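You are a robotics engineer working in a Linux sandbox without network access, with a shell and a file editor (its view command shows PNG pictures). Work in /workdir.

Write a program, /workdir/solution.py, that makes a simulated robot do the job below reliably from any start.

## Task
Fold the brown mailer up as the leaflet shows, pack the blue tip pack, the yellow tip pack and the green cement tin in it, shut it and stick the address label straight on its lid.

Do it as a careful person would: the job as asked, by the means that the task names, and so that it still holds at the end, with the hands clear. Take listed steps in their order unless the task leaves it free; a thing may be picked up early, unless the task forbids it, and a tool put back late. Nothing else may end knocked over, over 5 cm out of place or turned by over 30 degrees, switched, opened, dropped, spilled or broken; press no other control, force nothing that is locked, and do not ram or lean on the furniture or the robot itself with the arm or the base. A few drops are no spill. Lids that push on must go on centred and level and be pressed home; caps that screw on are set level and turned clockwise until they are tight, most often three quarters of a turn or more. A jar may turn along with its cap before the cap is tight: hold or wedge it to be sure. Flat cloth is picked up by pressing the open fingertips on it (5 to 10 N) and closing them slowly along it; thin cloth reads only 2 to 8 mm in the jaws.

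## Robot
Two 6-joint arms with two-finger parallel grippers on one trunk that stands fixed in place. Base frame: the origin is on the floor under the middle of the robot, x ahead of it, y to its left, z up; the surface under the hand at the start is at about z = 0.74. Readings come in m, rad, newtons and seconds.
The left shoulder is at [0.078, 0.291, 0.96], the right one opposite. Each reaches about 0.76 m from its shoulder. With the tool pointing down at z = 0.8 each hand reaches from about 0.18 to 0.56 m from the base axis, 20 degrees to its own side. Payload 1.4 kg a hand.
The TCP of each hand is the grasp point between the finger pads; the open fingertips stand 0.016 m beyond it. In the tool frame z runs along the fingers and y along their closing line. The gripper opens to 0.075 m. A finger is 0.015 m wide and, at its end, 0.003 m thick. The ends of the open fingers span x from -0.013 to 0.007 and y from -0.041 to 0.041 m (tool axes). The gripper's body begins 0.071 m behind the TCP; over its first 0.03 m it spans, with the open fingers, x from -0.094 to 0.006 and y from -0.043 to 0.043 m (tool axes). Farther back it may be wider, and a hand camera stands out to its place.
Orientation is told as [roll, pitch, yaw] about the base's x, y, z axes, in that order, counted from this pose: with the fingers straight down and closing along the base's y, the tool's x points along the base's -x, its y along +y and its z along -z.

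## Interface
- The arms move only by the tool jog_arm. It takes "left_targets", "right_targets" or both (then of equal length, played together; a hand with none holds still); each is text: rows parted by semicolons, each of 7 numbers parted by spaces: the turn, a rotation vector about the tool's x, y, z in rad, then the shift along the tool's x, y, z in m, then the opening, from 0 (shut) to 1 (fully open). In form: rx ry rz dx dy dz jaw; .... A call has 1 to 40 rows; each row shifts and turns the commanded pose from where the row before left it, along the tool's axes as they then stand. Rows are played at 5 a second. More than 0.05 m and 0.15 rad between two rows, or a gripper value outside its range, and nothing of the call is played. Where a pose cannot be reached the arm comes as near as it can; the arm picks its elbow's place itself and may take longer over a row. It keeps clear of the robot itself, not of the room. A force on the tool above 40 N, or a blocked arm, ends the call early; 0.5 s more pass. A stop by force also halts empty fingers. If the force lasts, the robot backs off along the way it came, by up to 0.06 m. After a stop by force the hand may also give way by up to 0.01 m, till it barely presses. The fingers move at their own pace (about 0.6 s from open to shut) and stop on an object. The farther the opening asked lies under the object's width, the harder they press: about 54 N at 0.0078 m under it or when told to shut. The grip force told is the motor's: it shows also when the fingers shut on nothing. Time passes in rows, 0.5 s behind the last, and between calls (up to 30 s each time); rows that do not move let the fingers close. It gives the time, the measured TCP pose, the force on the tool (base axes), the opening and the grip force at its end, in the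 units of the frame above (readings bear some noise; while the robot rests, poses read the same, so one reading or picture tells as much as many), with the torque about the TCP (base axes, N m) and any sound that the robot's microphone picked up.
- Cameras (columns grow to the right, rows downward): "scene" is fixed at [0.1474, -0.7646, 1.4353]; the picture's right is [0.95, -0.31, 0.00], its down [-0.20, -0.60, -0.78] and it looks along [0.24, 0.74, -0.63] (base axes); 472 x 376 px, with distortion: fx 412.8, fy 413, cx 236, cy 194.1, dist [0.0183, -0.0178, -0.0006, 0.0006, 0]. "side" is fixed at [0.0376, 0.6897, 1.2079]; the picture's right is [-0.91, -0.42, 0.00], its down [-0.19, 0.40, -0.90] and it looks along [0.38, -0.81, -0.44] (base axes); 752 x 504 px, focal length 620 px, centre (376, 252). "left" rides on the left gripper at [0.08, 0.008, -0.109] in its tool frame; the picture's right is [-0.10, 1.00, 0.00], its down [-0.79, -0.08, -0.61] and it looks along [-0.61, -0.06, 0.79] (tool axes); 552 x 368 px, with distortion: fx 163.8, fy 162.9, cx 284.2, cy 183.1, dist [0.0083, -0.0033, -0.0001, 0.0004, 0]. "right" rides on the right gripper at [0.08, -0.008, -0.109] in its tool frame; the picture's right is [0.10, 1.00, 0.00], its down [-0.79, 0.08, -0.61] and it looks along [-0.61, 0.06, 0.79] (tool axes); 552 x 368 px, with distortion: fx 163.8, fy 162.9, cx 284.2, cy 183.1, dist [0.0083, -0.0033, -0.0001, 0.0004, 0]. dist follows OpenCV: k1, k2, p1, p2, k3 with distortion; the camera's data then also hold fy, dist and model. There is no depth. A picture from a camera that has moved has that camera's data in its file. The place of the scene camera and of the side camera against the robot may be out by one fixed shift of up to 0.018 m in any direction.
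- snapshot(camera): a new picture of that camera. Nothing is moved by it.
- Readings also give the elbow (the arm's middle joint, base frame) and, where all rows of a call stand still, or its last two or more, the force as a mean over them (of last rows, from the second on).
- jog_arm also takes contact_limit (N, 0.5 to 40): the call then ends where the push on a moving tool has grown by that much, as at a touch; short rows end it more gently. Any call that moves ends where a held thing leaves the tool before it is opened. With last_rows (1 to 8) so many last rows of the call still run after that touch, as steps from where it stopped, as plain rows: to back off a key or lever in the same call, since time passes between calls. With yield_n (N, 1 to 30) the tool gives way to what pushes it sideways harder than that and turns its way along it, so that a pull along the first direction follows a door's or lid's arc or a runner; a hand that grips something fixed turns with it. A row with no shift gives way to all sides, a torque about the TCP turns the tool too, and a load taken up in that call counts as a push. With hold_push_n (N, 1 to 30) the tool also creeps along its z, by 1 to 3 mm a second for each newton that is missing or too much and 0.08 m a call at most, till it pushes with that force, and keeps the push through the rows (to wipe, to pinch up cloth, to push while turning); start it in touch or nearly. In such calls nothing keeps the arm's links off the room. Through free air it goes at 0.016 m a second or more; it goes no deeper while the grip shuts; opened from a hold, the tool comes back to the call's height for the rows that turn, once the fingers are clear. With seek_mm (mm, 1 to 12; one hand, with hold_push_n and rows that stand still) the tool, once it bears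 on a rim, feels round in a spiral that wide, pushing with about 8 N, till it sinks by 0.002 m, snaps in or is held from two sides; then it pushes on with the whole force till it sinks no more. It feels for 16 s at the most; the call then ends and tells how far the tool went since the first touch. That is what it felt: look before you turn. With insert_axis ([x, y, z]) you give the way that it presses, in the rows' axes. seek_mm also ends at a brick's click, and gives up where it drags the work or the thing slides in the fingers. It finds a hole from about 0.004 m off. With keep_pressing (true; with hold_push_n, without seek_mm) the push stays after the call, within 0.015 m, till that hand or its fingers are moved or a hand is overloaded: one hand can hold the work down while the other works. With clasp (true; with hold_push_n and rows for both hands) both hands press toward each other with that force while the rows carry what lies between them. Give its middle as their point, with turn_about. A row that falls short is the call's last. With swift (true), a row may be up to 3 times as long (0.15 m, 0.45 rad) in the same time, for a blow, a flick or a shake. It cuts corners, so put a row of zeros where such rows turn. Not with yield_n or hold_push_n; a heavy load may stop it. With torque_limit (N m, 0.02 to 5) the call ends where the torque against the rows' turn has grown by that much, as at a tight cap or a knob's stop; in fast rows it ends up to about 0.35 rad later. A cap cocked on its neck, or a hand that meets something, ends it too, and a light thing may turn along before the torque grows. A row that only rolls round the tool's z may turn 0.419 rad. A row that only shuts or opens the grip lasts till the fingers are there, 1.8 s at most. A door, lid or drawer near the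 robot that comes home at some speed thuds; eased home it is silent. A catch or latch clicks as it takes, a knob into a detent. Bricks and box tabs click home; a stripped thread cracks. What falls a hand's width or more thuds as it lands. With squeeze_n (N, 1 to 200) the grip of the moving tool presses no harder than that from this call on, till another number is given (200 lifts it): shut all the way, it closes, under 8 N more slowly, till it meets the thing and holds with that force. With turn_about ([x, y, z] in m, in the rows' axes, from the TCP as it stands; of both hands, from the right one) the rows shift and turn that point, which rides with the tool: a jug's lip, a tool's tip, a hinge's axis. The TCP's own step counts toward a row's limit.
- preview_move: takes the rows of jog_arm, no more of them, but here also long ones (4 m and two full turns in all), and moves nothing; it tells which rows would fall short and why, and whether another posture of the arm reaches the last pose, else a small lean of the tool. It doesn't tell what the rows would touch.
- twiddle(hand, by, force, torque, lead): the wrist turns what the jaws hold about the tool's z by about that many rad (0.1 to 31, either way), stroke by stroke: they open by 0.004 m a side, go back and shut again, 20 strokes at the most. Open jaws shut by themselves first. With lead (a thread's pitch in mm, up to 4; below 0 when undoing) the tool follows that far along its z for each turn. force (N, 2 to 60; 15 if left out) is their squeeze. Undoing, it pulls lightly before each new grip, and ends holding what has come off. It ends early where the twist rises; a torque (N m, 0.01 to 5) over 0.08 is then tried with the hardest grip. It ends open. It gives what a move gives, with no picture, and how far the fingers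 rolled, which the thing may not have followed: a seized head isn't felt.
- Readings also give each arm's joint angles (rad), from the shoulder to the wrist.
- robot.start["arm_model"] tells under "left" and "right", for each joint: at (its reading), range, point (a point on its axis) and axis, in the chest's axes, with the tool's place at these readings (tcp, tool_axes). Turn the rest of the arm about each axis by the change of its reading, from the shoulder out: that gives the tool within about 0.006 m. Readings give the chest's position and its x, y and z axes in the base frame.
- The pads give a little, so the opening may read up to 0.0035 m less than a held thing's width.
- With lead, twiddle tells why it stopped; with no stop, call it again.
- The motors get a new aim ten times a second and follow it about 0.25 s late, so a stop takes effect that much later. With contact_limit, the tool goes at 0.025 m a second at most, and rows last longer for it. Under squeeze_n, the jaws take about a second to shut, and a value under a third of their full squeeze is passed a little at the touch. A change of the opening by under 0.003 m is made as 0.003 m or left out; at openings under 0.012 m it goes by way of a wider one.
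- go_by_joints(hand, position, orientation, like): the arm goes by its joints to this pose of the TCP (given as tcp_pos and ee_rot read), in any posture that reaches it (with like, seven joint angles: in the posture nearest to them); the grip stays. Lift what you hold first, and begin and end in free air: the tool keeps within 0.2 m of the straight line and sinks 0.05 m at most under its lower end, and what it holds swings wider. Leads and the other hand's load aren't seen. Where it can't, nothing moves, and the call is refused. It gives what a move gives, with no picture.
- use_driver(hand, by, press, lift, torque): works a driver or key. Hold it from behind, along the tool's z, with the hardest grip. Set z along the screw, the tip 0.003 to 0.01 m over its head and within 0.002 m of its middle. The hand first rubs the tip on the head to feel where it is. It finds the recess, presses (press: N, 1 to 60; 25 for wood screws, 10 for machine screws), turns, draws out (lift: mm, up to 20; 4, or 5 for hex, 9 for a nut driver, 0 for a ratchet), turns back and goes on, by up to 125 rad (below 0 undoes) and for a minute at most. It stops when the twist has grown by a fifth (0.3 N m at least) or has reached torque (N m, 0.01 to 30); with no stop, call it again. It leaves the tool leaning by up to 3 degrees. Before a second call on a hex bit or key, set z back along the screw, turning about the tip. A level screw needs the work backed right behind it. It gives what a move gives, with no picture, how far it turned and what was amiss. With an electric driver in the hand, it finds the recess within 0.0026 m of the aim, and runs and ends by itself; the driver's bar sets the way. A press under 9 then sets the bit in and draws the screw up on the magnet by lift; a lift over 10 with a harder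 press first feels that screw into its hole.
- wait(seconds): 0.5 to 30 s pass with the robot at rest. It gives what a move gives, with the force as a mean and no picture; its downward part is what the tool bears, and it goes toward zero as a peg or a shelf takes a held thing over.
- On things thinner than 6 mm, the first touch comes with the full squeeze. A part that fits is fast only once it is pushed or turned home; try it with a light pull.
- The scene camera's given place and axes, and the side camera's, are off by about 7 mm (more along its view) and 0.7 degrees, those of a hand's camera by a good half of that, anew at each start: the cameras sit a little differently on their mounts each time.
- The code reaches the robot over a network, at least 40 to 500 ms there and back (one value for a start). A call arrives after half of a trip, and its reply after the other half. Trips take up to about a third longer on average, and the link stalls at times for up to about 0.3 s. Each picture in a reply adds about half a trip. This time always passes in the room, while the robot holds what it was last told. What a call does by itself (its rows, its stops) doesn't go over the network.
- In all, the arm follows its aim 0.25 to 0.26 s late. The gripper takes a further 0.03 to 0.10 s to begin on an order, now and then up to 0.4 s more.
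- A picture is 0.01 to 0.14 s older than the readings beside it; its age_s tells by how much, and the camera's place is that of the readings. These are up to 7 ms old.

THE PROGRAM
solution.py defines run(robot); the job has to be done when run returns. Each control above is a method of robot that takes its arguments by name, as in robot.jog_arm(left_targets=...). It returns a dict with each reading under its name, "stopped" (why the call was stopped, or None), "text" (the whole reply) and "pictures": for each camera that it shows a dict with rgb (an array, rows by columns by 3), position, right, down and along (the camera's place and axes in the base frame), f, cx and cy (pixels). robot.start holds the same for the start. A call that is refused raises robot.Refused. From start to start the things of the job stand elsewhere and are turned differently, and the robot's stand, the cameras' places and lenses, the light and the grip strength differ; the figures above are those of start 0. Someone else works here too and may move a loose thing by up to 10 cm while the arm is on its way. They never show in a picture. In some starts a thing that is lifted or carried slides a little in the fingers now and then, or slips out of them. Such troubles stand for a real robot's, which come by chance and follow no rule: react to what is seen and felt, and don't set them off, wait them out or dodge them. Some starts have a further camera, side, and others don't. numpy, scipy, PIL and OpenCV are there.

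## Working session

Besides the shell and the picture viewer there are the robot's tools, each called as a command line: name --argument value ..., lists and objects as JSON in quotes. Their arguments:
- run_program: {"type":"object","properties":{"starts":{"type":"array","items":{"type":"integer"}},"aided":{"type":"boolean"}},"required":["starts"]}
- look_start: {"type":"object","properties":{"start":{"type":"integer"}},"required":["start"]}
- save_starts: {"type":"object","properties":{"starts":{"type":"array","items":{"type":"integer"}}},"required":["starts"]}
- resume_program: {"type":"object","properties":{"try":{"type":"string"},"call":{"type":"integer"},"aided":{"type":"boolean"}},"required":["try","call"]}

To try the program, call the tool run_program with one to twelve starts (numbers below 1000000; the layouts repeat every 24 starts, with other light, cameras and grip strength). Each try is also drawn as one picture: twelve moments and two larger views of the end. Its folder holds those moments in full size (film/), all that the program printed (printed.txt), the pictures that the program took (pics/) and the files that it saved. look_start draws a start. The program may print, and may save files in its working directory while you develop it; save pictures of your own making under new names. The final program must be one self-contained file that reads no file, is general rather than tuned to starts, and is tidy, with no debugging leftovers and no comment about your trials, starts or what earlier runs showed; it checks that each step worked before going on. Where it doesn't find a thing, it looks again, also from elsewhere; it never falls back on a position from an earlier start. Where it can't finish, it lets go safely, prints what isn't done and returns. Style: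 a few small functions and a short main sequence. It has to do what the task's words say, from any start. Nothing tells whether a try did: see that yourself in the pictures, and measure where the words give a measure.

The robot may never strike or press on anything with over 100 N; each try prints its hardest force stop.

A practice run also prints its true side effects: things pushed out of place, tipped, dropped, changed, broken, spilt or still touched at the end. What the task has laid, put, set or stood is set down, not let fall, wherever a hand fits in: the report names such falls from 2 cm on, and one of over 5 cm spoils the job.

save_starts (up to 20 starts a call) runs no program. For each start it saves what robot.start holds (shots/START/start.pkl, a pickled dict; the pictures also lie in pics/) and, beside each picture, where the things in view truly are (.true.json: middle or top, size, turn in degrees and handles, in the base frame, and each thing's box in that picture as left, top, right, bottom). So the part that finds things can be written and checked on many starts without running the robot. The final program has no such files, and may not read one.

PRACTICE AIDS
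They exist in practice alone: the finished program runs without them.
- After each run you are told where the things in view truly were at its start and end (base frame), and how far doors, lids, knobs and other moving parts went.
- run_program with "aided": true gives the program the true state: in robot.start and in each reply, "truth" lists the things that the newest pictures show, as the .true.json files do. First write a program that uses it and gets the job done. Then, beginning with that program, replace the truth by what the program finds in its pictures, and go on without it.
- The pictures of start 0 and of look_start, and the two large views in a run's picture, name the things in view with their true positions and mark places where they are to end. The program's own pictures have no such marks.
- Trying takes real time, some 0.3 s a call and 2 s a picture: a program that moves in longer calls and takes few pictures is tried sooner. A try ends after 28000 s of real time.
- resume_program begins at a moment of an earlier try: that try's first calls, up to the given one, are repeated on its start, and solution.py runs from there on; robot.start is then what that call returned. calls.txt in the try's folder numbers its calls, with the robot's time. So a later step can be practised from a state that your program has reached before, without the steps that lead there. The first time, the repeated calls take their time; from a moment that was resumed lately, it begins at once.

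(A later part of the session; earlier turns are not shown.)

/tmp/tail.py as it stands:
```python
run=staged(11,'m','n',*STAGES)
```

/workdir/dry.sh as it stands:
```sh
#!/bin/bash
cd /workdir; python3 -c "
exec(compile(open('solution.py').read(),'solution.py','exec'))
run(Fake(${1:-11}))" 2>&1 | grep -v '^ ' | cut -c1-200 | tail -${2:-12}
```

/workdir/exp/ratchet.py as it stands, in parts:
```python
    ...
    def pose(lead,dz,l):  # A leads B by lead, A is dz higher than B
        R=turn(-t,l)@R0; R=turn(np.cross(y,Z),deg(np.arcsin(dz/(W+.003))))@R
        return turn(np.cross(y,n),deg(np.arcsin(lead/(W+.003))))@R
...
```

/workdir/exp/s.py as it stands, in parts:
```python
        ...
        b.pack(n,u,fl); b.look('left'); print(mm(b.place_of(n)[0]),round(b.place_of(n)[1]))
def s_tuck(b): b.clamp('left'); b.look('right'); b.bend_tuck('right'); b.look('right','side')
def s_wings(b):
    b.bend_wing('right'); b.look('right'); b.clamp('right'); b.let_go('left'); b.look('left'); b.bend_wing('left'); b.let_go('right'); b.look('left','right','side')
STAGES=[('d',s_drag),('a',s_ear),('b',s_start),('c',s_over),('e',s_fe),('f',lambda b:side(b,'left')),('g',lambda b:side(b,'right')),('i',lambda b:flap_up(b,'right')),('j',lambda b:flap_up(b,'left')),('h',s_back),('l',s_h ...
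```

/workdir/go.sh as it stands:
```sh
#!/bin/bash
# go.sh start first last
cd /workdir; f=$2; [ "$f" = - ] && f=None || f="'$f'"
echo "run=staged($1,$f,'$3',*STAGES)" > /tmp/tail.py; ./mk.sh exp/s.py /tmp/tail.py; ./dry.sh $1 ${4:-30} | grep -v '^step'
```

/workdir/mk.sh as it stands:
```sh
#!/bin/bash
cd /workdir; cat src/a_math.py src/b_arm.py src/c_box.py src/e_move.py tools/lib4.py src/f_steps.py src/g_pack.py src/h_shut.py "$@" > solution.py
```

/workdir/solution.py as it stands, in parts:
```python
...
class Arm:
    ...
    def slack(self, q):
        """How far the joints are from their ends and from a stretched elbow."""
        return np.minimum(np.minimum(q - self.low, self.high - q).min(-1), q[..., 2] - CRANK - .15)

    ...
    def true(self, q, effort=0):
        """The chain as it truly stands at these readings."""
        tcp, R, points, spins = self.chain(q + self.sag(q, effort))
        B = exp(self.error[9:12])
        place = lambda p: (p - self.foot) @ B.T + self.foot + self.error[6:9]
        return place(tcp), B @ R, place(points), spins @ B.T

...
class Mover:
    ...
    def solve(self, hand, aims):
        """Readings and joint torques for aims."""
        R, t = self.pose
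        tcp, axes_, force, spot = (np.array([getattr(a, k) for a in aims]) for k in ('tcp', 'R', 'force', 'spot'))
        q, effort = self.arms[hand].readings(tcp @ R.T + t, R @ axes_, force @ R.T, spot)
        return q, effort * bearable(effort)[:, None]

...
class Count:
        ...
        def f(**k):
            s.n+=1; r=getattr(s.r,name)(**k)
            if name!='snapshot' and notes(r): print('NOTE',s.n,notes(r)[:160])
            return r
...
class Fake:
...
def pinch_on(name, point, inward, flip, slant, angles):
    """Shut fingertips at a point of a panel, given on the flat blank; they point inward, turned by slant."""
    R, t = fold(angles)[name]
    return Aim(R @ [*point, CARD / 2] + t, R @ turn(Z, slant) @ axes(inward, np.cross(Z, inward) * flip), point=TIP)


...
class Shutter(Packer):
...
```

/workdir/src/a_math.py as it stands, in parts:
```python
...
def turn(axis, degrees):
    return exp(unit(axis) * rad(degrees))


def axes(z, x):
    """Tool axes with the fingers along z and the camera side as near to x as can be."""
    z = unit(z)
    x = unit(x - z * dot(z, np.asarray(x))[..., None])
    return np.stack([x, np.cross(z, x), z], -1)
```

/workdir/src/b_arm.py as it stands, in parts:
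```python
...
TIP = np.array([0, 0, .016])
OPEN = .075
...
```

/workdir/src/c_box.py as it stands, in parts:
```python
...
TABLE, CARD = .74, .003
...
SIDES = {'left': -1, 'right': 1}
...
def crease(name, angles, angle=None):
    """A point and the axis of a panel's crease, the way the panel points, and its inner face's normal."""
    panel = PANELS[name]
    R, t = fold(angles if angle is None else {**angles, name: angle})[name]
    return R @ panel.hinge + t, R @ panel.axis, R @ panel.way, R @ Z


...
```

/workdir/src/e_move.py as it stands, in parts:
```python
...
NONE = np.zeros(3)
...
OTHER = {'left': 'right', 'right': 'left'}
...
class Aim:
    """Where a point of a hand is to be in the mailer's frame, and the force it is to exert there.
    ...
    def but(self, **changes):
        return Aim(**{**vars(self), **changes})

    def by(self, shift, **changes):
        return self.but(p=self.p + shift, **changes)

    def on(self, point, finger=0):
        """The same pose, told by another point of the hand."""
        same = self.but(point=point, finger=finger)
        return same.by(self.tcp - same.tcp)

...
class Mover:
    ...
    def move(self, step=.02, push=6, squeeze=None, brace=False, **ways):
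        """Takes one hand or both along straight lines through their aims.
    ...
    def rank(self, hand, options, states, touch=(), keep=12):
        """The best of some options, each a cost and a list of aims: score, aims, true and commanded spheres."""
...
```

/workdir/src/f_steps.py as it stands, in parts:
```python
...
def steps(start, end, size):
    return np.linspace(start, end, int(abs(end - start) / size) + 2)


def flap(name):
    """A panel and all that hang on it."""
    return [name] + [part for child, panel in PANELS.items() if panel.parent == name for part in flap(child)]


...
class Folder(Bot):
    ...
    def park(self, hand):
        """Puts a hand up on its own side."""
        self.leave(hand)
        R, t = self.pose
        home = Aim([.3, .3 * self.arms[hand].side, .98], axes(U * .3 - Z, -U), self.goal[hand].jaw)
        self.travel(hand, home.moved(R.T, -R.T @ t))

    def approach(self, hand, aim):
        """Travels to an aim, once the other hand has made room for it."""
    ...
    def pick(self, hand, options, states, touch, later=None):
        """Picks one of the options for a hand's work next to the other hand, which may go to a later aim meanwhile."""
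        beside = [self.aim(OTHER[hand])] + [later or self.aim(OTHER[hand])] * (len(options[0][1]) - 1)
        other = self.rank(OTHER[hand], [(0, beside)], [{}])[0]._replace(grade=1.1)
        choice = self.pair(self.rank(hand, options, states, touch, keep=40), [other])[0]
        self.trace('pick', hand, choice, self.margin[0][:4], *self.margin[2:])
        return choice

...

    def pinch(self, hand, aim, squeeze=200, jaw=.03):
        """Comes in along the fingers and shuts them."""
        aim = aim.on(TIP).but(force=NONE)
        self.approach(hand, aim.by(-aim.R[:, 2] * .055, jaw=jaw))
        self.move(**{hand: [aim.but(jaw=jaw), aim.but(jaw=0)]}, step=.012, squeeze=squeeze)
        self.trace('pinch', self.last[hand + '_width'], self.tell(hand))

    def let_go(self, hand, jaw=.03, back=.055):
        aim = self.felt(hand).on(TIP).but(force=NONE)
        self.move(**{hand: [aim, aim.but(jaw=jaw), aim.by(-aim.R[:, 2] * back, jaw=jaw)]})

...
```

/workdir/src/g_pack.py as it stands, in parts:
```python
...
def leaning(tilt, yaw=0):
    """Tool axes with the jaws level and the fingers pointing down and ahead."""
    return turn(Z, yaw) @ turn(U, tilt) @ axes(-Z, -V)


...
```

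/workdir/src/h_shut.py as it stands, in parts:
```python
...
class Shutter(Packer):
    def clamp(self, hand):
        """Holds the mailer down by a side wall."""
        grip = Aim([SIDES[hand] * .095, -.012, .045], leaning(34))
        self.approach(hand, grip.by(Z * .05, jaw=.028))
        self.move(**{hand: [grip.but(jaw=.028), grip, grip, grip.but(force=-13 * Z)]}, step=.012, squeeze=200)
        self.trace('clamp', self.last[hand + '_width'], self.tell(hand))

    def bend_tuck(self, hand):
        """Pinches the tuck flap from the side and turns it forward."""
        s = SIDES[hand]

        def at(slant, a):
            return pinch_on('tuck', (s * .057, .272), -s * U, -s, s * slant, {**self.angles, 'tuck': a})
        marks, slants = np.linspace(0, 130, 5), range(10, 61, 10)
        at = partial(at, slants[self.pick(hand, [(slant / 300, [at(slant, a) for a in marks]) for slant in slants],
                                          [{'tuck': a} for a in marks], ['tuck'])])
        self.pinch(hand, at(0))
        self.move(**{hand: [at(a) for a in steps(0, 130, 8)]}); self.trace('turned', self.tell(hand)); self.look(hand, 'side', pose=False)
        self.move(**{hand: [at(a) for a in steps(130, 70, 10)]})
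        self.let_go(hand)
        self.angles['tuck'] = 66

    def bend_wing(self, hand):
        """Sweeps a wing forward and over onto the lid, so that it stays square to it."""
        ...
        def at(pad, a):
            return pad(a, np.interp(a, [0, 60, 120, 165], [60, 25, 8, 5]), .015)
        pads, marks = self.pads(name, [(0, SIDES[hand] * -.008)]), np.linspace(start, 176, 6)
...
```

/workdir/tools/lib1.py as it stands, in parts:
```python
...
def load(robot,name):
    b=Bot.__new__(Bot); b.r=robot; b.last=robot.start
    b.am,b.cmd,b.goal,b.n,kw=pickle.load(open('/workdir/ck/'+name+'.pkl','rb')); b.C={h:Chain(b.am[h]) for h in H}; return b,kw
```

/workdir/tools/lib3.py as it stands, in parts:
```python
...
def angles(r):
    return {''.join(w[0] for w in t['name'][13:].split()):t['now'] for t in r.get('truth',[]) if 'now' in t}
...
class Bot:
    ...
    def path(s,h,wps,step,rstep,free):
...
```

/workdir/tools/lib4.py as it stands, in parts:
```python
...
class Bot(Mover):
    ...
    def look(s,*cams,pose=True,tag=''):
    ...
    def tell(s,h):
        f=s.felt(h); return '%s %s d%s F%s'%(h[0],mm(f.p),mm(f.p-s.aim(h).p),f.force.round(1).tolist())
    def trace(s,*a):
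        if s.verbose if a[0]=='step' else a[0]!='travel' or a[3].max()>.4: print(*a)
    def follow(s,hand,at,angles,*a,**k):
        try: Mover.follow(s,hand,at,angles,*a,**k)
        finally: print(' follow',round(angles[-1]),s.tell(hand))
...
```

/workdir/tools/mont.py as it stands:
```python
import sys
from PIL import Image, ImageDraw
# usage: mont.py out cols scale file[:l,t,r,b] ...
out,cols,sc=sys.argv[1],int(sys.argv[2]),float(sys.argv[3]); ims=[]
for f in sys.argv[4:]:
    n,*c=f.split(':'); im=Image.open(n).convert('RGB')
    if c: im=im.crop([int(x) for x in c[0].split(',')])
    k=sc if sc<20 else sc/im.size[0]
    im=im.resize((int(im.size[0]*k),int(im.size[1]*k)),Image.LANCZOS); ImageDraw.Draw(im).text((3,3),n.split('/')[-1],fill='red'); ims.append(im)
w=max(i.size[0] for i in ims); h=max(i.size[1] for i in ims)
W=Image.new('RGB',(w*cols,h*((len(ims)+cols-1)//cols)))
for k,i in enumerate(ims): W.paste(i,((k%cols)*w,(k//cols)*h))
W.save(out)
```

View /workdir/v/a.png

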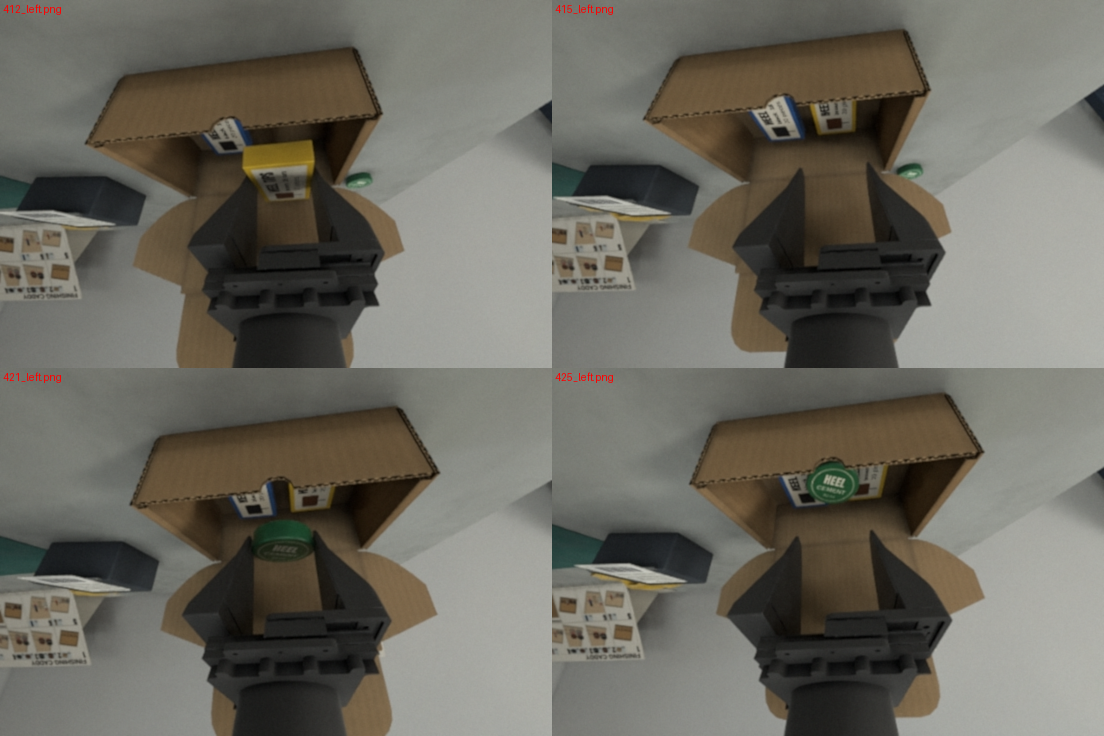

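```bash
cd /workdir && cat > /tmp/t1.py <<'E'
import sys; sys.path.insert(0,'/workdir')
from solution import *
b=Shutter(Fake(11),11,'n')
arm=b.arms['right']
s=1
for x,y in (.38,0),(.42,0),(.45,0),(.42,.07):
 b.pose=b.pose[0],np.array([x,y,.74])
 for flip in (1,-1):
  out=[]
  for a in (0,30,60,80,100,115,130):
    sl=np.arange(-40,91,5)
    q,e=b.solve('right',[pinch_on('tuck',(s*.057,.272),-s*U,flip,k,{**b.angles,'tuck':a}) for k in sl])
    ok=sl[arm.slack(q)>.1]
    out.append(f'{a}:{ok.min()}..{ok.max()}' if len(ok) else f'{a}:-')
  print(x,y,flip,*out)
E
python3 /tmp/t1.py; python3 - <<'E'
import json,glob
for t in json.load(open('/workdir/shots/11/pics/'+sorted(f.split('/')[-1] for f in glob.glob('/workdir/shots/11/pics/*.true.json'))[-1]))['things'][:9]: print(t)
E
```

```text
0.38 0 1 0:5..75 30:0..90 60:5..90 80:45..90 100:- 115:- 130:-30..-20
0.38 0 -1 0:25..75 30:15..70 60:5..80 80:5..90 100:- 115:- 130:-20..-20
0.42 0 1 0:5..65 30:5..90 60:0..90 80:5..90 100:- 115:- 130:-20..-20
0.42 0 -1 0:20..75 30:15..75 60:5..85 80:5..90 100:5..5 115:- 130:-
0.45 0 1 0:5..55 30:5..90 60:5..90 80:0..90 100:- 115:- 130:-
0.45 0 -1 0:20..70 30:15..80 60:5..90 80:5..90 100:5..10 115:5..5 130:-
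0.42 0.07 1 0:-5..55 30:0..90 60:0..90 80:0..90 100:-5..-5 115:- 130:-
0.42 0.07 -1 0:- 30:- 60:10..75 80:-5..90 100:-5..10 115:-5..5 130:-25..0
{'name': 'brown mailer', 'centre': [0.421, -0.001, 0.741], 'size': [0.196, 0.113, 0.003], 'yaw': -98.0, 'tilt': 0, 'foot_top_z': [0.74, 0.743], 'box': [269, 301, 393, 363]}
{'name': 'blue tip pack', 'centre': [0.369, 0.274, 0.749], 'size': [0.085, 0.05, 0.018], 'yaw': -116.0, 'tilt': 0, 'foot_top_z': [0.74, 0.758], 'box': [305, 252, 357, 278]}
{'name': 'brown mailer inside', 'top': [0.425, -0.001, 0.743], 'size': [0.152, 0.086], 'yaw': -98.0}
{'name': 'yellow tip pack', 'centre': [0.551, 0.285, 0.749], 'size': [0.085, 0.05, 0.018], 'yaw': 166.0, 'tilt': 0, 'foot_top_z': [0.74, 0.758], 'box': [409, 255, 464, 277]}
{'name': 'green cement tin', 'centre': [0.632, 0.184, 0.748], 'size': [0.056, 0.056, 0.017], 'yaw': 66.0, 'tilt': 0, 'foot_top_z': [0.74, 0.757], 'box': [469, 275, 505, 296]}
{'name': 'address label', 'centre': [0.54, -0.367, 0.815], 'size': [0.076, 0.114, 0.0], 'yaw': -99.0, 'tilt': 0, 'foot_top_z': [0.814, 0.816], 'box': [326, 389, 484, 453]}
{'name': 'brown mailer right front ear', 'centre': [0.313, -0.107, 0.741], 'handles': [[0.314, -0.127, 0.741]], 'moves': 'turns', 'axis': [-0.99, 0.14, 0.0], 'pivot': [0.315, -0.082, 0.741], 'now': -0.0, 'shut_open': [90.0, 0.0], 'box': [210, 346, 268, 370]}
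{'name': 'brown mailer right outer wall', 'centre': [0.402, -0.135, 0.741], 'moves': 'turns', 'axis': [-0.99, 0.14, 0.0], 'pivot': [0.407, -0.098, 0.741], 'now': -0.0, 'shut_open': [90.0, 0.0], 'box': [243, 353, 357, 391]}
{'name': 'brown mailer right wall top', 'centre': [0.396, -0.174, 0.741], 'moves': 'turns', 'axis': [-0.99, 0.14, 0.0], 'pivot': [0.397, -0.17, 0.741], 'now': 0.0, 'shut_open': [90.0, 0.0], 'box': [245, 378, 337, 392]}
```

```bash
cd /workdir && python3 - <<'E'
import re
p='src/h_shut.py'; s=open(p).read()
s=s.replace("marks, slants = np.linspace(0, 130, 5), range(10, 61, 10)","marks, slants = np.linspace(0, 84, 4), range(20, 71, 10)")
s=s.replace("(slant / 300, [at","(abs(slant - 45) / 300, [at").replace("steps(0, 130, 8)","steps(0, 84, 8)").replace("steps(130, 70, 10)","steps(84, 45, 10)").replace("self.angles['tuck'] = 66","self.angles['tuck'] = 40")
open(p,'w').write(s)
p='exp/s.py'; s=open(p).read()
s=s[:s.index('def s_tuck')]+'''def s_w1(b): b.clamp('left'); b.look('right'); b.bend_wing('right'); b.look('right')
def s_w2(b):
    b.let_go('left'); b.clamp('right'); b.look('left'); b.bend_wing('left'); b.look('left')
def s_tuck(b): b.bend_tuck('left'); b.look('left','side')
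'''+s[s.index('STAGES='):].replace("('o',s_tuck),('p',s_wings)","('o',s_w1),('p',s_w2),('q',s_tuck)")
open(p,'w').write(s)
E
./go.sh 11 n q 22
```

```text
clamp 0.075 l [-95, -12, 45] d[0, 0, 0] F[0.0, 0.0, -13.0]
pick right 3 [0.439 0.09  0.082 0.02 ] 0.006 0.002
wing (-0.008, 1, -24)
pressed r [38, 53, 138] d[0, 0, 0] F[0.0, 4.0, -0.0]
CK o 382
clamp 0.075 r [95, -12, 45] d[0, 0, 0] F[0.0, 0.0, -13.0]
pick left 11 [0.428 0.09  0.082 0.02 ] 0.007 0.002
wing (0.008, -1, 24)
pressed l [-38, 53, 138] d[0, 0, 0] F[0.0, 4.0, -0.0]
CK p 403
pick left 1 [0.098 0.09  0.117 0.009] 0.093 0.098
pinch 0.075 l [-57, 59, 217] d[0, 0, 0] F[0.0, 0.0, 0.0]
turned l [-57, 25, 188] d[0, 0, 0] F[0.0, 0.0, 0.0]
CK q 408
```

```bash
cd /workdir && sed -i 's/\[0, 60, 120, 165\], \[60, 25, 8, 5\]/[0, 60], [60, 30]/' src/h_shut.py && ./go.sh 11 n q 22
```

```text
clamp 0.075 l [-95, -12, 45] d[0, 0, 0] F[0.0, 0.0, -13.0]
pick right 3 [0.42  0.09  0.096 0.013] 0.029 0.028
wing (-0.008, 1, -24)
pressed r [38, 53, 138] d[0, 0, 0] F[0.0, 4.0, -0.0]
CK o 382
clamp 0.075 r [95, -12, 45] d[0, 0, 0] F[0.0, 0.0, -13.0]
pick left 11 [0.406 0.09  0.096 0.013] 0.03 0.029
wing (0.008, -1, 24)
pressed l [-38, 53, 138] d[0, 0, 0] F[0.0, 4.0, -0.0]
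CK p 403
pick left 1 [0.098 0.09  0.117 0.009] 0.093 0.098
pinch 0.075 l [-57, 59, 217] d[0, 0, 0] F[0.0, 0.0, 0.0]
turned l [-57, 25, 188] d[0, 0, 0] F[0.0, 0.0, 0.0]
CK q 409
```

```bash
cd /workdir && sed -i 's/\[0, 60\], \[60, 30\]/[0, 60], [60, 38]/' src/h_shut.py && ./go.sh 11 n q 22 | grep -E 'pick|wing'
```

```text
pick right 3 [0.423 0.09  0.106 0.009] 0.036 0.038
wing (-0.008, 1, -24)
pick left 11 [0.405 0.09  0.106 0.009] 0.037 0.039
wing (0.008, -1, 24)
pick left 1 [0.098 0.09  0.117 0.009] 0.093 0.098
```

resume_program --try "runs/078_start11" --call 362 --aided true

```text
start 11: the program ran to its end; ended at 717 s after 53 calls; force stops 0; side effects: parcel right side is still touched; parcel right inner is still touched; parcel right dust is still touched; picture: runs/079_start11/film.png
truly, at the start (base frame, m): brown mailer middle [0.421, -0.001, 0.741], turned -98.0 degrees; blue tip pack middle [0.369, 0.274, 0.749], turned -116.0 degrees; brown mailer inside top [0.425, -0.001, 0.743], turned -98.0 degrees; yellow tip pack middle [0.551, 0.285, 0.749], turned 166.0 degrees; green cement tin middle [0.632, 0.184, 0.748], turned 66.0 degrees; address label middle [0.54, -0.367, 0.815], turned -99.0 degrees; brown mailer right front ear middle [0.313, -0.107, 0.741], turned to -0.0 degrees (shut 90.0, open 0.0); brown mailer right outer wall middle [0.402, -0.135, 0.741], turned to -0.0 degrees (shut 90.0, open 0.0); brown mailer right wall top middle [0.396, -0.174, 0.741], turned to 0.0 degrees (shut 90.0, open 0.0); brown mailer right inner wall middle [0.391, -0.213, 0.741], turned to 0.0 degrees (shut 90.0, open 0.0); brown mailer front wall middle [0.329, 0.012, 0.741], turned to -0.0 degrees (shut 90.0, open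 0.0); brown mailer right back ear middle [0.495, -0.133, 0.741], turned to 0.0 degrees (shut 90.0, open 0.0); brown mailer back wall middle [0.513, -0.014, 0.741], turned to -0.0 degrees (shut 90.0, open 0.0); brown mailer left front ear middle [0.347, 0.131, 0.741], turned to -0.0 degrees (shut 90.0, open 0.0); brown mailer right lid wing middle [0.587, -0.139, 0.741], turned to 0.0 degrees (shut 90.0, open 0.0); brown mailer left outer wall middle [0.439, 0.133, 0.741], turned to -0.0 degrees (shut 90.0, open 0.0)
truly, at the end (base frame, m): brown mailer middle [0.432, -0.003, 0.741], turned -90.0 degrees; blue tip pack middle [0.434, -0.038, 0.752], turned 180.0 degrees; yellow tip pack middle [0.429, 0.031, 0.752], turned -179.0 degrees; green cement tin middle [0.426, -0.004, 0.77], turned 66.0 degrees; address label middle [0.54, -0.367, 0.815], turned -99.0 degrees; brown mailer right front ear middle [0.4, -0.098, 0.777], turned to 89.5 degrees (shut 90.0, open 0.0); brown mailer right wall top middle [0.432, -0.098, 0.814], turned to 90.5 degrees (shut 90.0, open 0.0); brown mailer right inner wall middle [0.432, -0.095, 0.778], turned to 89.9 degrees (shut 90.0, open 0.0); brown mailer right outer wall middle [0.432, -0.101, 0.778], turned to 89.8 degrees (shut 90.0, open 0.0); brown mailer right back ear middle [0.464, -0.098, 0.777], turned to 89.5 degrees (shut 90.0, open 0.0); brown mailer left lid wing middle [0.465, 0.081, 0.87], turned to 96.7 degrees (shut 90.0, open 0.0); brown mailer right lid wing middle [0.465, -0.092, 0.87], turned to 85.7 degrees (shut 90.0, open 0.0); brown mailer left wall top middle [0.432, 0.092, 0.815], turned to 89.4 degrees (shut 90.0, open 0.0); brown mailer front wall middle [0.375, -0.003, 0.778], turned to 89.4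 degrees (shut 90.0, open 0.0); brown mailer left front ear middle [0.401, 0.092, 0.777], turned to 89.5 degrees (shut 90.0, open 0.0); brown mailer left inner wall middle [0.432, 0.089, 0.779], turned to 90.0 degrees (shut 90.0, open 0.0)
truly, parts that move: brown mailer right front ear turns from 90 (shut) to 0 (open) degrees: -0 at the start, -0 to 89.7 on the way, 89.5 at the end; brown mailer right outer wall turns from 90 (shut) to 0 (open) degrees: -0 at the start, -0 to 90.1 on the way, 89.8 at the end; brown mailer right wall top turns from 90 (shut) to 0 (open) degrees: 0 at the start, 0 to 90.5 on the way, 90.5 at the end; brown mailer right inner wall turns from 90 (shut) to 0 (open) degrees: 0 at the start, 0 to 89.9 on the way, 89.9 at the end; brown mailer front wall turns from 90 (shut) to 0 (open) degrees: -0 at the start, -0 to 89.4 on the way, 89.4 at the end; brown mailer right back ear turns from 90 (shut) to 0 (open) degrees: 0 at the start, 0 to 89.7 on the way, 89.5 at the end; brown mailer back wall turns from 90 (shut) to 0 (open) degrees: -0 at the start, -0 to 89.3 on the way, 89.3 at the end; brown mailer left front ear turns from 90 (shut) to 0 (open) degrees: -0 at the start, -0 to 89.9 on the way, 89.5 at the end
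clamp 0.0087 l [-91, -15, 42] d[4, -3, -3] F[-0.5, -0.5, -12.0]
  ([0.422, -0.003, 0.741], -90.0, 0)
pick right 3 [0.423 0.09  0.107 0.009] 0.037 0.039
wing (-0.008, 1, -24)
 follow 90 r [91, 8, 136] d[3, 0, -2] F[-2.1, 0.3, -0.1]
 rw=86.8 ([0.421, -0.003, 0.742], -91.0, 0)
 follow 176 r [39, 53, 138] d[1, 0, 0] F[-0.7, 1.6, -0.1]
 l=-3.4 rw=171.8 ([0.422, -0.003, 0.741], -90.0, 0)
pressed r [44, 65, 150] d[6, 12, 12] F[-0.4, 2.0, -0.6]
 l=-7.9 
 rw=95.7 
CK o 388
clamp 0.0089 r [94, -9, 50] d[-1, 3, 5] F[0.0, 0.5, -14.5]
 rw=84.7 ([0.43, -0.002, 0.741], -89.0, 0)
pick left 11 [0.583 0.101 0.119 0.009] 0.05 0.047
wing (0.008, -1, 24)
 follow 90 l [-91, 15, 140] d[-2, -3, -5] F[1.0, -0.6, 1.3]
 lw=83.6 ([0.431, -0.002, 0.742], -89.0, 0)
 follow 176 l [-36, 57, 133] d[2, -5, -5] F[-0.6, -0.4, 1.4]
 lw=172 l=-4.2 ([0.432, -0.003, 0.741], -90.0, 0)
pressed l [-43, 70, 142] d[-5, 9, 4] F[0.2, 1.5, 0.2]
 l=-8.8 
 lw=96.7 
CK p 415
pick left 3 [0.211 0.119 0.134 0.012] 0.102 0.106
FAILED the left hand cannot reach
```

```bash
cd /workdir; cat > src/h_shut.py <<'E'


# ---------------------------------------------------------------- shutting

class Shutter(Packer):
    def clamp(self, hand):
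        """Holds the mailer down by a side wall."""
        s = SIDES[hand]
        grips = [((-v + tilt / 1000) * 3, Aim([s * .095, v, .05], leaning(tilt))) for v, tilt in product((-.015, -.025, -.035), (34, 42, 50))]
        best = self.rank(hand, [(cost, [grip, grip.by(-grip.R[:, 2] * .055, jaw=.03)]) for cost, grip in grips], [{}],
                         flap(hand + ' outer') + [hand + ' front ear', hand + ' back ear', 'front'])[0]
        self.trace('clamp', best.index, best.margins)
        self.pinch(hand, grips[best.index][1])
        self.move(**{hand: grips[best.index][1].but(force=-13 * Z)})

    def bend_tuck(self, hand):
        """Pinches the tuck flap from the side and turns it forward, which breaks its crease in."""
        s = SIDES[hand]

        def at(slant, a):
            return pinch_on('tuck', (s * .057, .272), -s * U, -s, s * slant, {**self.angles, 'tuck': a})
        marks, slants, beside = np.linspace(0, 84, 4), range(20, 71, 10), s * .05 * U
        options = [(abs(slant - 45) / 300, [at(slant, 0).by(beside)] + [at(slant, a) for a in marks]) for slant in slants]
        at = partial(at, slants[self.pick(hand, options, [{'tuck': a} for a in (0, *marks)], ['tuck'])])
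        self.pinch(hand, at(0), way=beside)
        self.move(**{hand: [at(a) for a in steps(0, 84, 8)]}); self.trace('turned', self.tell(hand)); self.look(hand, 'side', pose=False)
        self.move(**{hand: [at(a) for a in steps(84, 45, 10)]})
        self.let_go(hand)
        self.angles['tuck'] = 40

    def bend_wing(self, hand, angle=165):
        """Sweeps a wing forward and over, so that it stays square to the lid."""
        name = hand + ' wing'
        start, (out, up) = self.angles.get(name, 0), crease(name, self.angles, 0)[2:]

        def at(pad, a):
            return pad(a, np.interp(a, [0, 60], [60, 38]), .015)
        pads, marks = self.pads(name, [(0, SIDES[hand] * -.008)]), np.linspace(start, angle, 6)
        at = partial(at, pads[self.pick(hand, [(cost, [at(pad, a) for a in marks]) for cost, pad in pads],
                                        [{name: a} for a in marks], [name, 'lid'])][1])
        self.trace('wing', at.args[0].args[2:])
        behind = at(start).by(-up * .008)
        self.approach(hand, behind.by(out * .045))
        self.move(**{hand: [behind, at(start)]}, step=.012)
        self.follow(hand, at, steps(start, angle, 22), 12); self.look(hand, pose=False)
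        self.move(**{hand: [at(a) for a in steps(angle, 85, 10)] + [at(85).by(out * .008 + up * .04)]}, brace=True)
        self.angles[name] = 88

    def forked(self, u, swing, lid, tuck, tilt, play=.004):
        """The near fingertip on the tuck flap, and the far finger just behind the lid."""
        corner, _, way, inside = crease('tuck', {**self.angles, 'lid': lid}, tuck)
        tip = corner + u * U + way * np.interp(tuck, [90, 160], [.042, .03]) - inside * CARD / 2
        R = turn(U, tilt) @ turn(V, swing) @ axes(-Z, U * np.sign(u))
        far = np.sign(R[1, 1])
        along = -crease('lid', self.angles, lid)[2]
        span = max((corner + along * d - tip) @ R[:, 1] * far for d in (0, .03)) + CARD / 2 + play
        return Aim(tip, R, np.clip(span, 0, OPEN), finger=-far)

    def shut_lid(self, hand):
        """Folds the tuck flap under the lid between two fingers, swings the lid down and lets the flap spring against the front wall."""
        start = self.angles['tuck']
        folding = [(0, a, 22, .008) for a in steps(start, 125, 12)] + [(5, 135, 22, .006), (10, 147, 22, .003), (15, 160, 22, 0)]
        swinging = [(a, 162, a - 4, 0) for a in steps(26, 68, 6)]
        ways = list(product(SIDES[hand] * np.array([.02, .04]), SIDES[hand] * np.array([0, 12, 24, 36])))
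        marks = folding[::4] + swinging[::4]
        options = [(abs(swing) / 200, [self.forked(u, swing, *m) for m in marks]) for u, swing in ways]
        at = partial(self.forked, *ways[self.pick(hand, options, [{'lid': m[0], 'tuck': m[1]} for m in marks], ['lid', 'tuck'])])
        self.trace('fork', at.args)
        self.approach(hand, at(*folding[0]).by(Z * .02 + V * .012))
        self.move(**{hand: [at(*m).but(force=-Z * np.interp(m[1], [50, 100], [0, 3])) for m in folding[:-3]]}, step=.01)
        self.trace('pushed', self.tell(hand)); self.look(hand, 'side', pose=False)
        self.move(**{hand: [at(*m).but(force=-4 * Z) for m in folding[-3:]]}, step=.01)
        held = lambda m: at(*m).on(TIP).but(jaw=0, force=-Z * np.interp(m[0], [26, 45], [6, 3]))
        self.move(**{hand: [held(swinging[0])] * 3}, step=.01, squeeze=25)
        self.trace('sandwich', self.last[hand + '_width'], self.tell(hand)); self.look(hand, 'side', pose=False)
        for part in swinging[1:4], swinging[4:]:
            self.move(**{hand: [held(m) for m in part]}, step=.01)
            self.trace('swung', self.last[hand + '_width'], self.tell(hand)); self.look(hand, 'side', pose=False)
        self.finish_lid(hand, at)

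    def finish_lid(self, hand, at):
        def pushing(lid, tilt, force):
            corner, _, _, inside = crease('tuck', {**self.angles, 'lid': lid}, 0)
            aim = at(lid, 162, tilt)
            tip = corner + U * aim.p[0] - crease('lid', self.angles, lid)[2] * .028 - inside * CARD / 2
            return Aim(tip, aim.R, OPEN, -force * Z, finger=-aim.finger)
        self.move(**{hand: [pushing(68, 64, 3).but(jaw=.008), pushing(68, 45, 3), pushing(68, 40, 3)]}, step=.01)
        self.trace('opened', self.tell(hand)); self.look(hand, 'side', 'scene', pose=False)
        self.clicks = 0
        self.move(**{hand: [pushing(a, 40 - (a - 68) * .8, 4) for a in steps(68, 90, 4)]}, step=.004)
        self.trace('closed', self.tell(hand), self.clicks); self.look(hand, 'side', pose=False)
        for f in 10, 20:
            self.move(**{hand: [pushing(90, 22, f)] * 2}, push=3)
            self.trace('closed', self.tell(hand), self.clicks); self.look(hand, 'side', pose=False)
        self.move(**{hand: [pushing(90, 22, 0), pushing(90, 22, 0).by(Z * .06)]})
E
python3 - <<'E'
p='src/f_steps.py'; s=open(p).read()
s=s.replace('''    def pinch(self, hand, aim, squeeze=200, jaw=.03):
        """Comes in along the fingers and shuts them."""
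        aim = aim.on(TIP).but(force=NONE)
        self.approach(hand, aim.by(-aim.R[:, 2] * .055, jaw=jaw))''','''    def pinch(self, hand, aim, squeeze=200, jaw=.03, way=None):
        """Comes in along the fingers, or from another way, and shuts them."""
        aim = aim.on(TIP).but(force=NONE)
        self.approach(hand, aim.by(-aim.R[:, 2] * .055 if way is None else way, jaw=jaw))''')
open(p,'w').write(s)
p='exp/s.py'; s=open(p).read()
s=s.replace("STAGES=","def s_lid(b): b.let_go('right'); b.park('right'); b.look('left'); b.shut_lid('left'); b.look('left','side','scene')\nSTAGES=").replace("('q',s_tuck)","('q',s_tuck),('r',s_lid)")
open(p,'w').write(s)
E
./go.sh 11 n r 40 | grep -vE '^(pinch|swung|closed)'
```

```text
clamp 0 [0.861 0.072 0.04  0.027 7.704]
pick right 3 [0.423 0.09  0.105 0.018] 0.036 0.037
wing (-0.008, 1, -24)
CK o 376
clamp 5 [0.549 0.05  0.007 0.009 7.712]
pick left 11 [0.405 0.09  0.105 0.018] 0.062 0.06
wing (0.008, -1, 24)
CK p 391
pick left 1 [0.098 0.09  0.117 0.009] 0.123 0.13
turned l [-57, 25, 188] d[0, 0, 0] F[0.0, 0.0, 0.0]
CK q 396
pick left 0 [0.364 0.098 0.041 0.026] 0.148 0.127
fork (np.float64(-0.02), np.int64(0))
pushed l [-20, 28, 165] d[0, 0, 0] F[0.0, 0.0, -3.0]
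sandwich 0.075 l [-20, 19, 146] d[0, 0, 0] F[0.0, 0.0, -6.0]
opened l [-20, -17, 108] d[0, 0, 0] F[0.0, 0.0, -3.0]
CK r 409
```

resume_program --try "runs/078_start11" --call 362 --aided true

```text
start 11: the program ran to its end; ended at 705 s after 35 calls; force stops 0; side effects: none; picture: runs/080_start11/film.png
truly, at the start (base frame, m): brown mailer middle [0.421, -0.001, 0.741], turned -98.0 degrees; blue tip pack middle [0.369, 0.274, 0.749], turned -116.0 degrees; brown mailer inside top [0.425, -0.001, 0.743], turned -98.0 degrees; yellow tip pack middle [0.551, 0.285, 0.749], turned 166.0 degrees; green cement tin middle [0.632, 0.184, 0.748], turned 66.0 degrees; address label middle [0.54, -0.367, 0.815], turned -99.0 degrees; brown mailer right front ear middle [0.313, -0.107, 0.741], turned to -0.0 degrees (shut 90.0, open 0.0); brown mailer right outer wall middle [0.402, -0.135, 0.741], turned to -0.0 degrees (shut 90.0, open 0.0); brown mailer right wall top middle [0.396, -0.174, 0.741], turned to 0.0 degrees (shut 90.0, open 0.0); brown mailer right inner wall middle [0.391, -0.213, 0.741], turned to 0.0 degrees (shut 90.0, open 0.0); brown mailer front wall middle [0.329, 0.012, 0.741], turned to -0.0 degrees (shut 90.0, open 0.0); brown mailer right back ear middle [0.495, -0.133, 0.741], turned to 0.0 degrees (shut 90.0, open 0.0); brown mailer back wall middle [0.513, -0.014, 0.741], turned to -0.0 degrees (shut 90.0, open 0.0); brown mailer left front ear middle [0.347, 0.131, 0.741], turned to -0.0 degrees (shut 90.0, open 0.0); brown mailer right lid wing middle [0.587, -0.139, 0.741], turned to 0.0 degrees (shut 90.0, open 0.0); brown mailer left outer wall middle [0.439, 0.133, 0.741], turned to -0.0 degrees (shut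 90.0, open 0.0)
truly, at the end (base frame, m): brown mailer middle [0.454, -0.075, 0.741], turned -62.0 degrees; blue tip pack middle [0.47, -0.106, 0.752], turned -157.0 degrees; brown mailer inside top [0.457, -0.073, 0.743], turned -62.0 degrees; yellow tip pack middle [0.436, -0.043, 0.752], turned -155.0 degrees; green cement tin middle [0.45, -0.076, 0.769], turned 89.0 degrees; address label middle [0.54, -0.367, 0.815], turned -99.0 degrees; brown mailer front wall middle [0.404, -0.1, 0.778], turned to 90.6 degrees (shut 90.0, open 0.0); brown mailer left lid wing middle [0.45, 0.052, 0.869], turned to 1.4 degrees (shut 90.0, open 0.0); brown mailer left wall top middle [0.41, 0.01, 0.815], turned to 89.6 degrees (shut 90.0, open 0.0); brown mailer left outer wall middle [0.408, 0.013, 0.778], turned to 89.6 degrees (shut 90.0, open 0.0); brown mailer left front ear middle [0.382, -0.004, 0.776], turned to 89.5 degrees (shut 90.0, open 0.0); brown mailer left inner wall middle [0.412, 0.007, 0.779], turned to 89.9 degrees (shut 90.0, open 0.0); brown mailer right inner wall middle [0.496, -0.156, 0.779], turned to 89.7 degrees (shut 90.0, open 0.0); brown mailer right outer wall middle [0.499, -0.162, 0.778], turned to 89.6 degrees (shut 90.0, open 0.0); brown mailer right wall top middle [0.498, -0.159, 0.815], turned to 89.7 degrees (shut 90.0, open 0.0); brown mailer back wall middle [0.504, -0.049, 0.778], turned to 90.3 degrees (shut 90.0, open 0.0)
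truly, parts that move: brown mailer right front ear turns from 90 (shut) to 0 (open) degrees: -0 at the start, -0 to 89.5 on the way, 89.5 at the end; brown mailer right outer wall turns from 90 (shut) to 0 (open) degrees: -0 at the start, -0 to 89.6 on the way, 89.6 at the end; brown mailer right wall top turns from 90 (shut) to 0 (open) degrees: 0 at the start, 0 to 89.9 on the way, 89.7 at the end; brown mailer right inner wall turns from 90 (shut) to 0 (open) degrees: 0 at the start, 0 to 89.7 on the way, 89.7 at the end; brown mailer front wall turns from 90 (shut) to 0 (open) degrees: -0 at the start, -0 to 91 on the way, 90.6 at the end; brown mailer right back ear turns from 90 (shut) to 0 (open) degrees: 0 at the start, 0 to 0 on the way, 0 at the end; brown mailer back wall turns from 90 (shut) to 0 (open) degrees: -0 at the start, -0 to 90.4 on the way, 90.3 at the end; brown mailer left front ear turns from 90 (shut) to 0 (open) degrees: -0 at the start, -0 to 89.8 on the way, 89.5 at the end
clamp 0 [0.861 0.072 0.04  0.027 7.704]
pinch 0.0087 l [-94, -15, 48] d[1, 0, -2] F[0.1, -0.2, 0.3]
  ([0.422, -0.004, 0.741], -90.0, 0)
pick right 3 [0.421 0.09  0.106 0.018] 0.038 0.039
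wing (-0.008, 1, -24)
 follow 165 r [42, 48, 141] d[2, 4, 3] F[-0.2, 1.3, 0.1]
 l=-4.1 rw=163.9 
 rw=85.4 
CK o 379
clamp 5 [0.544 0.05  0.008 0.016 7.712]
pinch 0.0 r [96, -22, 49] d[1, 3, -1] F[0.3, -2.9, 3.2]
 f=91 l=-0.8 ([0.452, 0.009, 0.741], -79.0, 0)
pick left 11 [0.433 0.091 0.106 0.018] 0.077 0.073
wing (0.008, -1, 24)
 follow 165 l [-37, 37, 130] d[3, -7, -8] F[-0.9, -1.5, 1.8]
 lw=7.9 ([0.455, -0.078, 0.741], -65.0, 0)
 lw=1.4 ([0.454, -0.075, 0.741], -62.0, 0)
CK p 397
FAILED the left hand cannot reach
```

```bash
cd /workdir && sed -n '376,386p' runs/080_start11/calls.txt | cut -c1-170; ls runs/080_start11/pics | tail -12;  ls runs/080_start11/film; python3 tools/mont.py v/a.png 2 1 $(ls runs/080_start11/pics/*.png | tail -6 | head -4)
```

```text
376 671.0 s jog_arm
377 671.2 s snapshot
378 674.5 s jog_arm
379 674.6 s snapshot
380 677.3 s jog_arm
381 679.9 s jog_arm
382 682.3 s jog_arm
383 683.5 s jog_arm
384 683.6 s snapshot
385 690.8 s jog_arm
386 692.4 s jog_arm
431_right.json
431_right.png
442_right.json
442_right.png
444_right.json
444_right.png
449_left.json
449_left.png
461_left.json
461_left.png
463_left.json
463_left.png
00_651s.png
01_651s.png
02_651s.png
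03_691s.png
04_691s.png
05_691s.png
06_691s.png
07_691s.png
08_691s.png
09_705s.png
10_705s.png
11_705s.png
```

View /workdir/v/a.png

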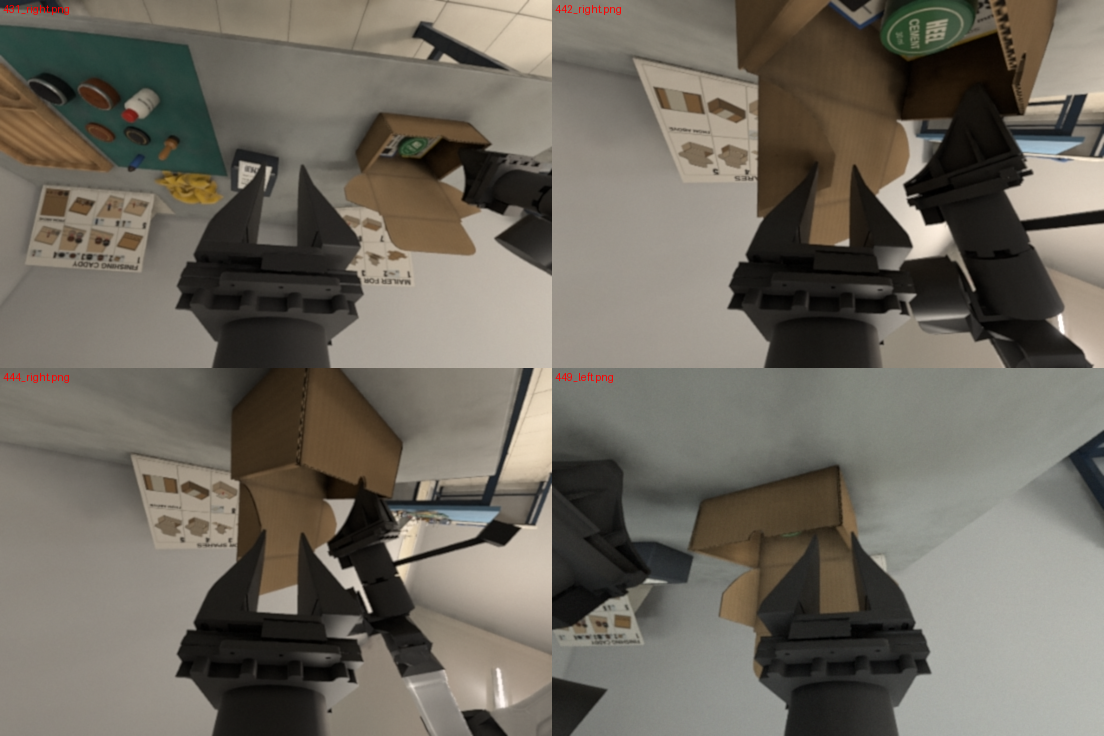

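```bash
cd /workdir; python3 - <<'E'
p='src/h_shut.py'; s=open(p).read()
a=s.index('    def clamp'); b=s.index('    def bend_wing')
s=s[:a]+'''    def hold_tuck(self, hand):
        """Pinches the tuck flap from the side and presses the mailer down by it. Gives the aims that turn the flap."""
        s = SIDES[hand]

        def at(slant, a):
            aim = pinch_on('tuck', (s * .057, .272), -s * U, -s, s * slant, {**self.angles, 'tuck': a})
            return aim.on(TIP - .018 * aim.R.T @ crease('tuck', self.angles, a)[2]).but(force=-9 * Z)
        marks, slants, beside = np.linspace(0, 84, 4), range(20, 71, 10), s * .05 * U
        options = [(abs(slant - 45) / 300, [at(slant, 0).by(beside)] + [at(slant, a) for a in marks]) for slant in slants]
        at = partial(at, slants[self.pick(hand, options, [{'tuck': a} for a in (0, *marks)], ['tuck'])])
        self.pinch(hand, at(0), way=beside)
        self.move(**{hand: at(0)})
        return at

    def bend_tuck(self, hand, at):
        """Turns the pinched tuck flap forward, which breaks its crease in."""
        self.move(**{hand: [at(a) for a in steps(0, 84, 8)]}); self.trace('turned', self.tell(hand)); self.look(OTHER[hand], 'side', pose=False)
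        self.move(**{hand: [at(a) for a in steps(84, 45, 10)]})
        self.let_go(hand)
        self.angles['tuck'] = 40

'''+s[b:]
s=s.replace("self.angles[name] = 88","self.angles[name] = 86")
open(p,'w').write(s)
p='exp/s.py'; s=open(p).read()
a=s.index('def s_w1'); b=s.index('STAGES=')
s=s[:a]+'''def s_w1(b): b.hold_tuck('left'); b.look('right'); b.bend_wing('right'); b.look('right')
def s_w2(b):
    b.let_go('left'); at=b.hold_tuck('right'); b.look('left'); b.bend_wing('left'); b.look('left'); b.bend_tuck('right',at); b.look('right','side')
def s_lid(b): b.park('right'); b.look('left'); b.shut_lid('left'); b.look('left','side','scene')
'''+s[b:].replace("('q',s_tuck),","")
open(p,'w').write(s)
E
./go.sh 11 n r 40 | grep -vE '^(pinch|swung|closed)'
```

```text
pick left 2 [0.061 0.092 0.107 0.01 ] 0.337 0.313
pick right 3 [0.423 0.09  0.105 0.018] 0.094 0.072
wing (-0.008, 1, -24)
CK o 376
pick right 2 [0.111 0.092 0.107 0.007] 0.158 0.178
pick left 11 [0.405 0.09  0.105 0.018] 0.094 0.072
wing (0.008, -1, 24)
turned r [57, 43, 186] d[0, 0, 0] F[0.0, 0.0, -9.0]
CK p 395
pick left 0 [0.364 0.098 0.041 0.026] 0.148 0.127
fork (np.float64(-0.02), np.int64(0))
pushed l [-20, 28, 165] d[0, 0, 0] F[0.0, 0.0, -3.0]
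sandwich 0.075 l [-20, 19, 146] d[0, 0, 0] F[0.0, 0.0, -6.0]
opened l [-20, -17, 108] d[0, 0, 0] F[0.0, 0.0, -3.0]
CK r 407
```

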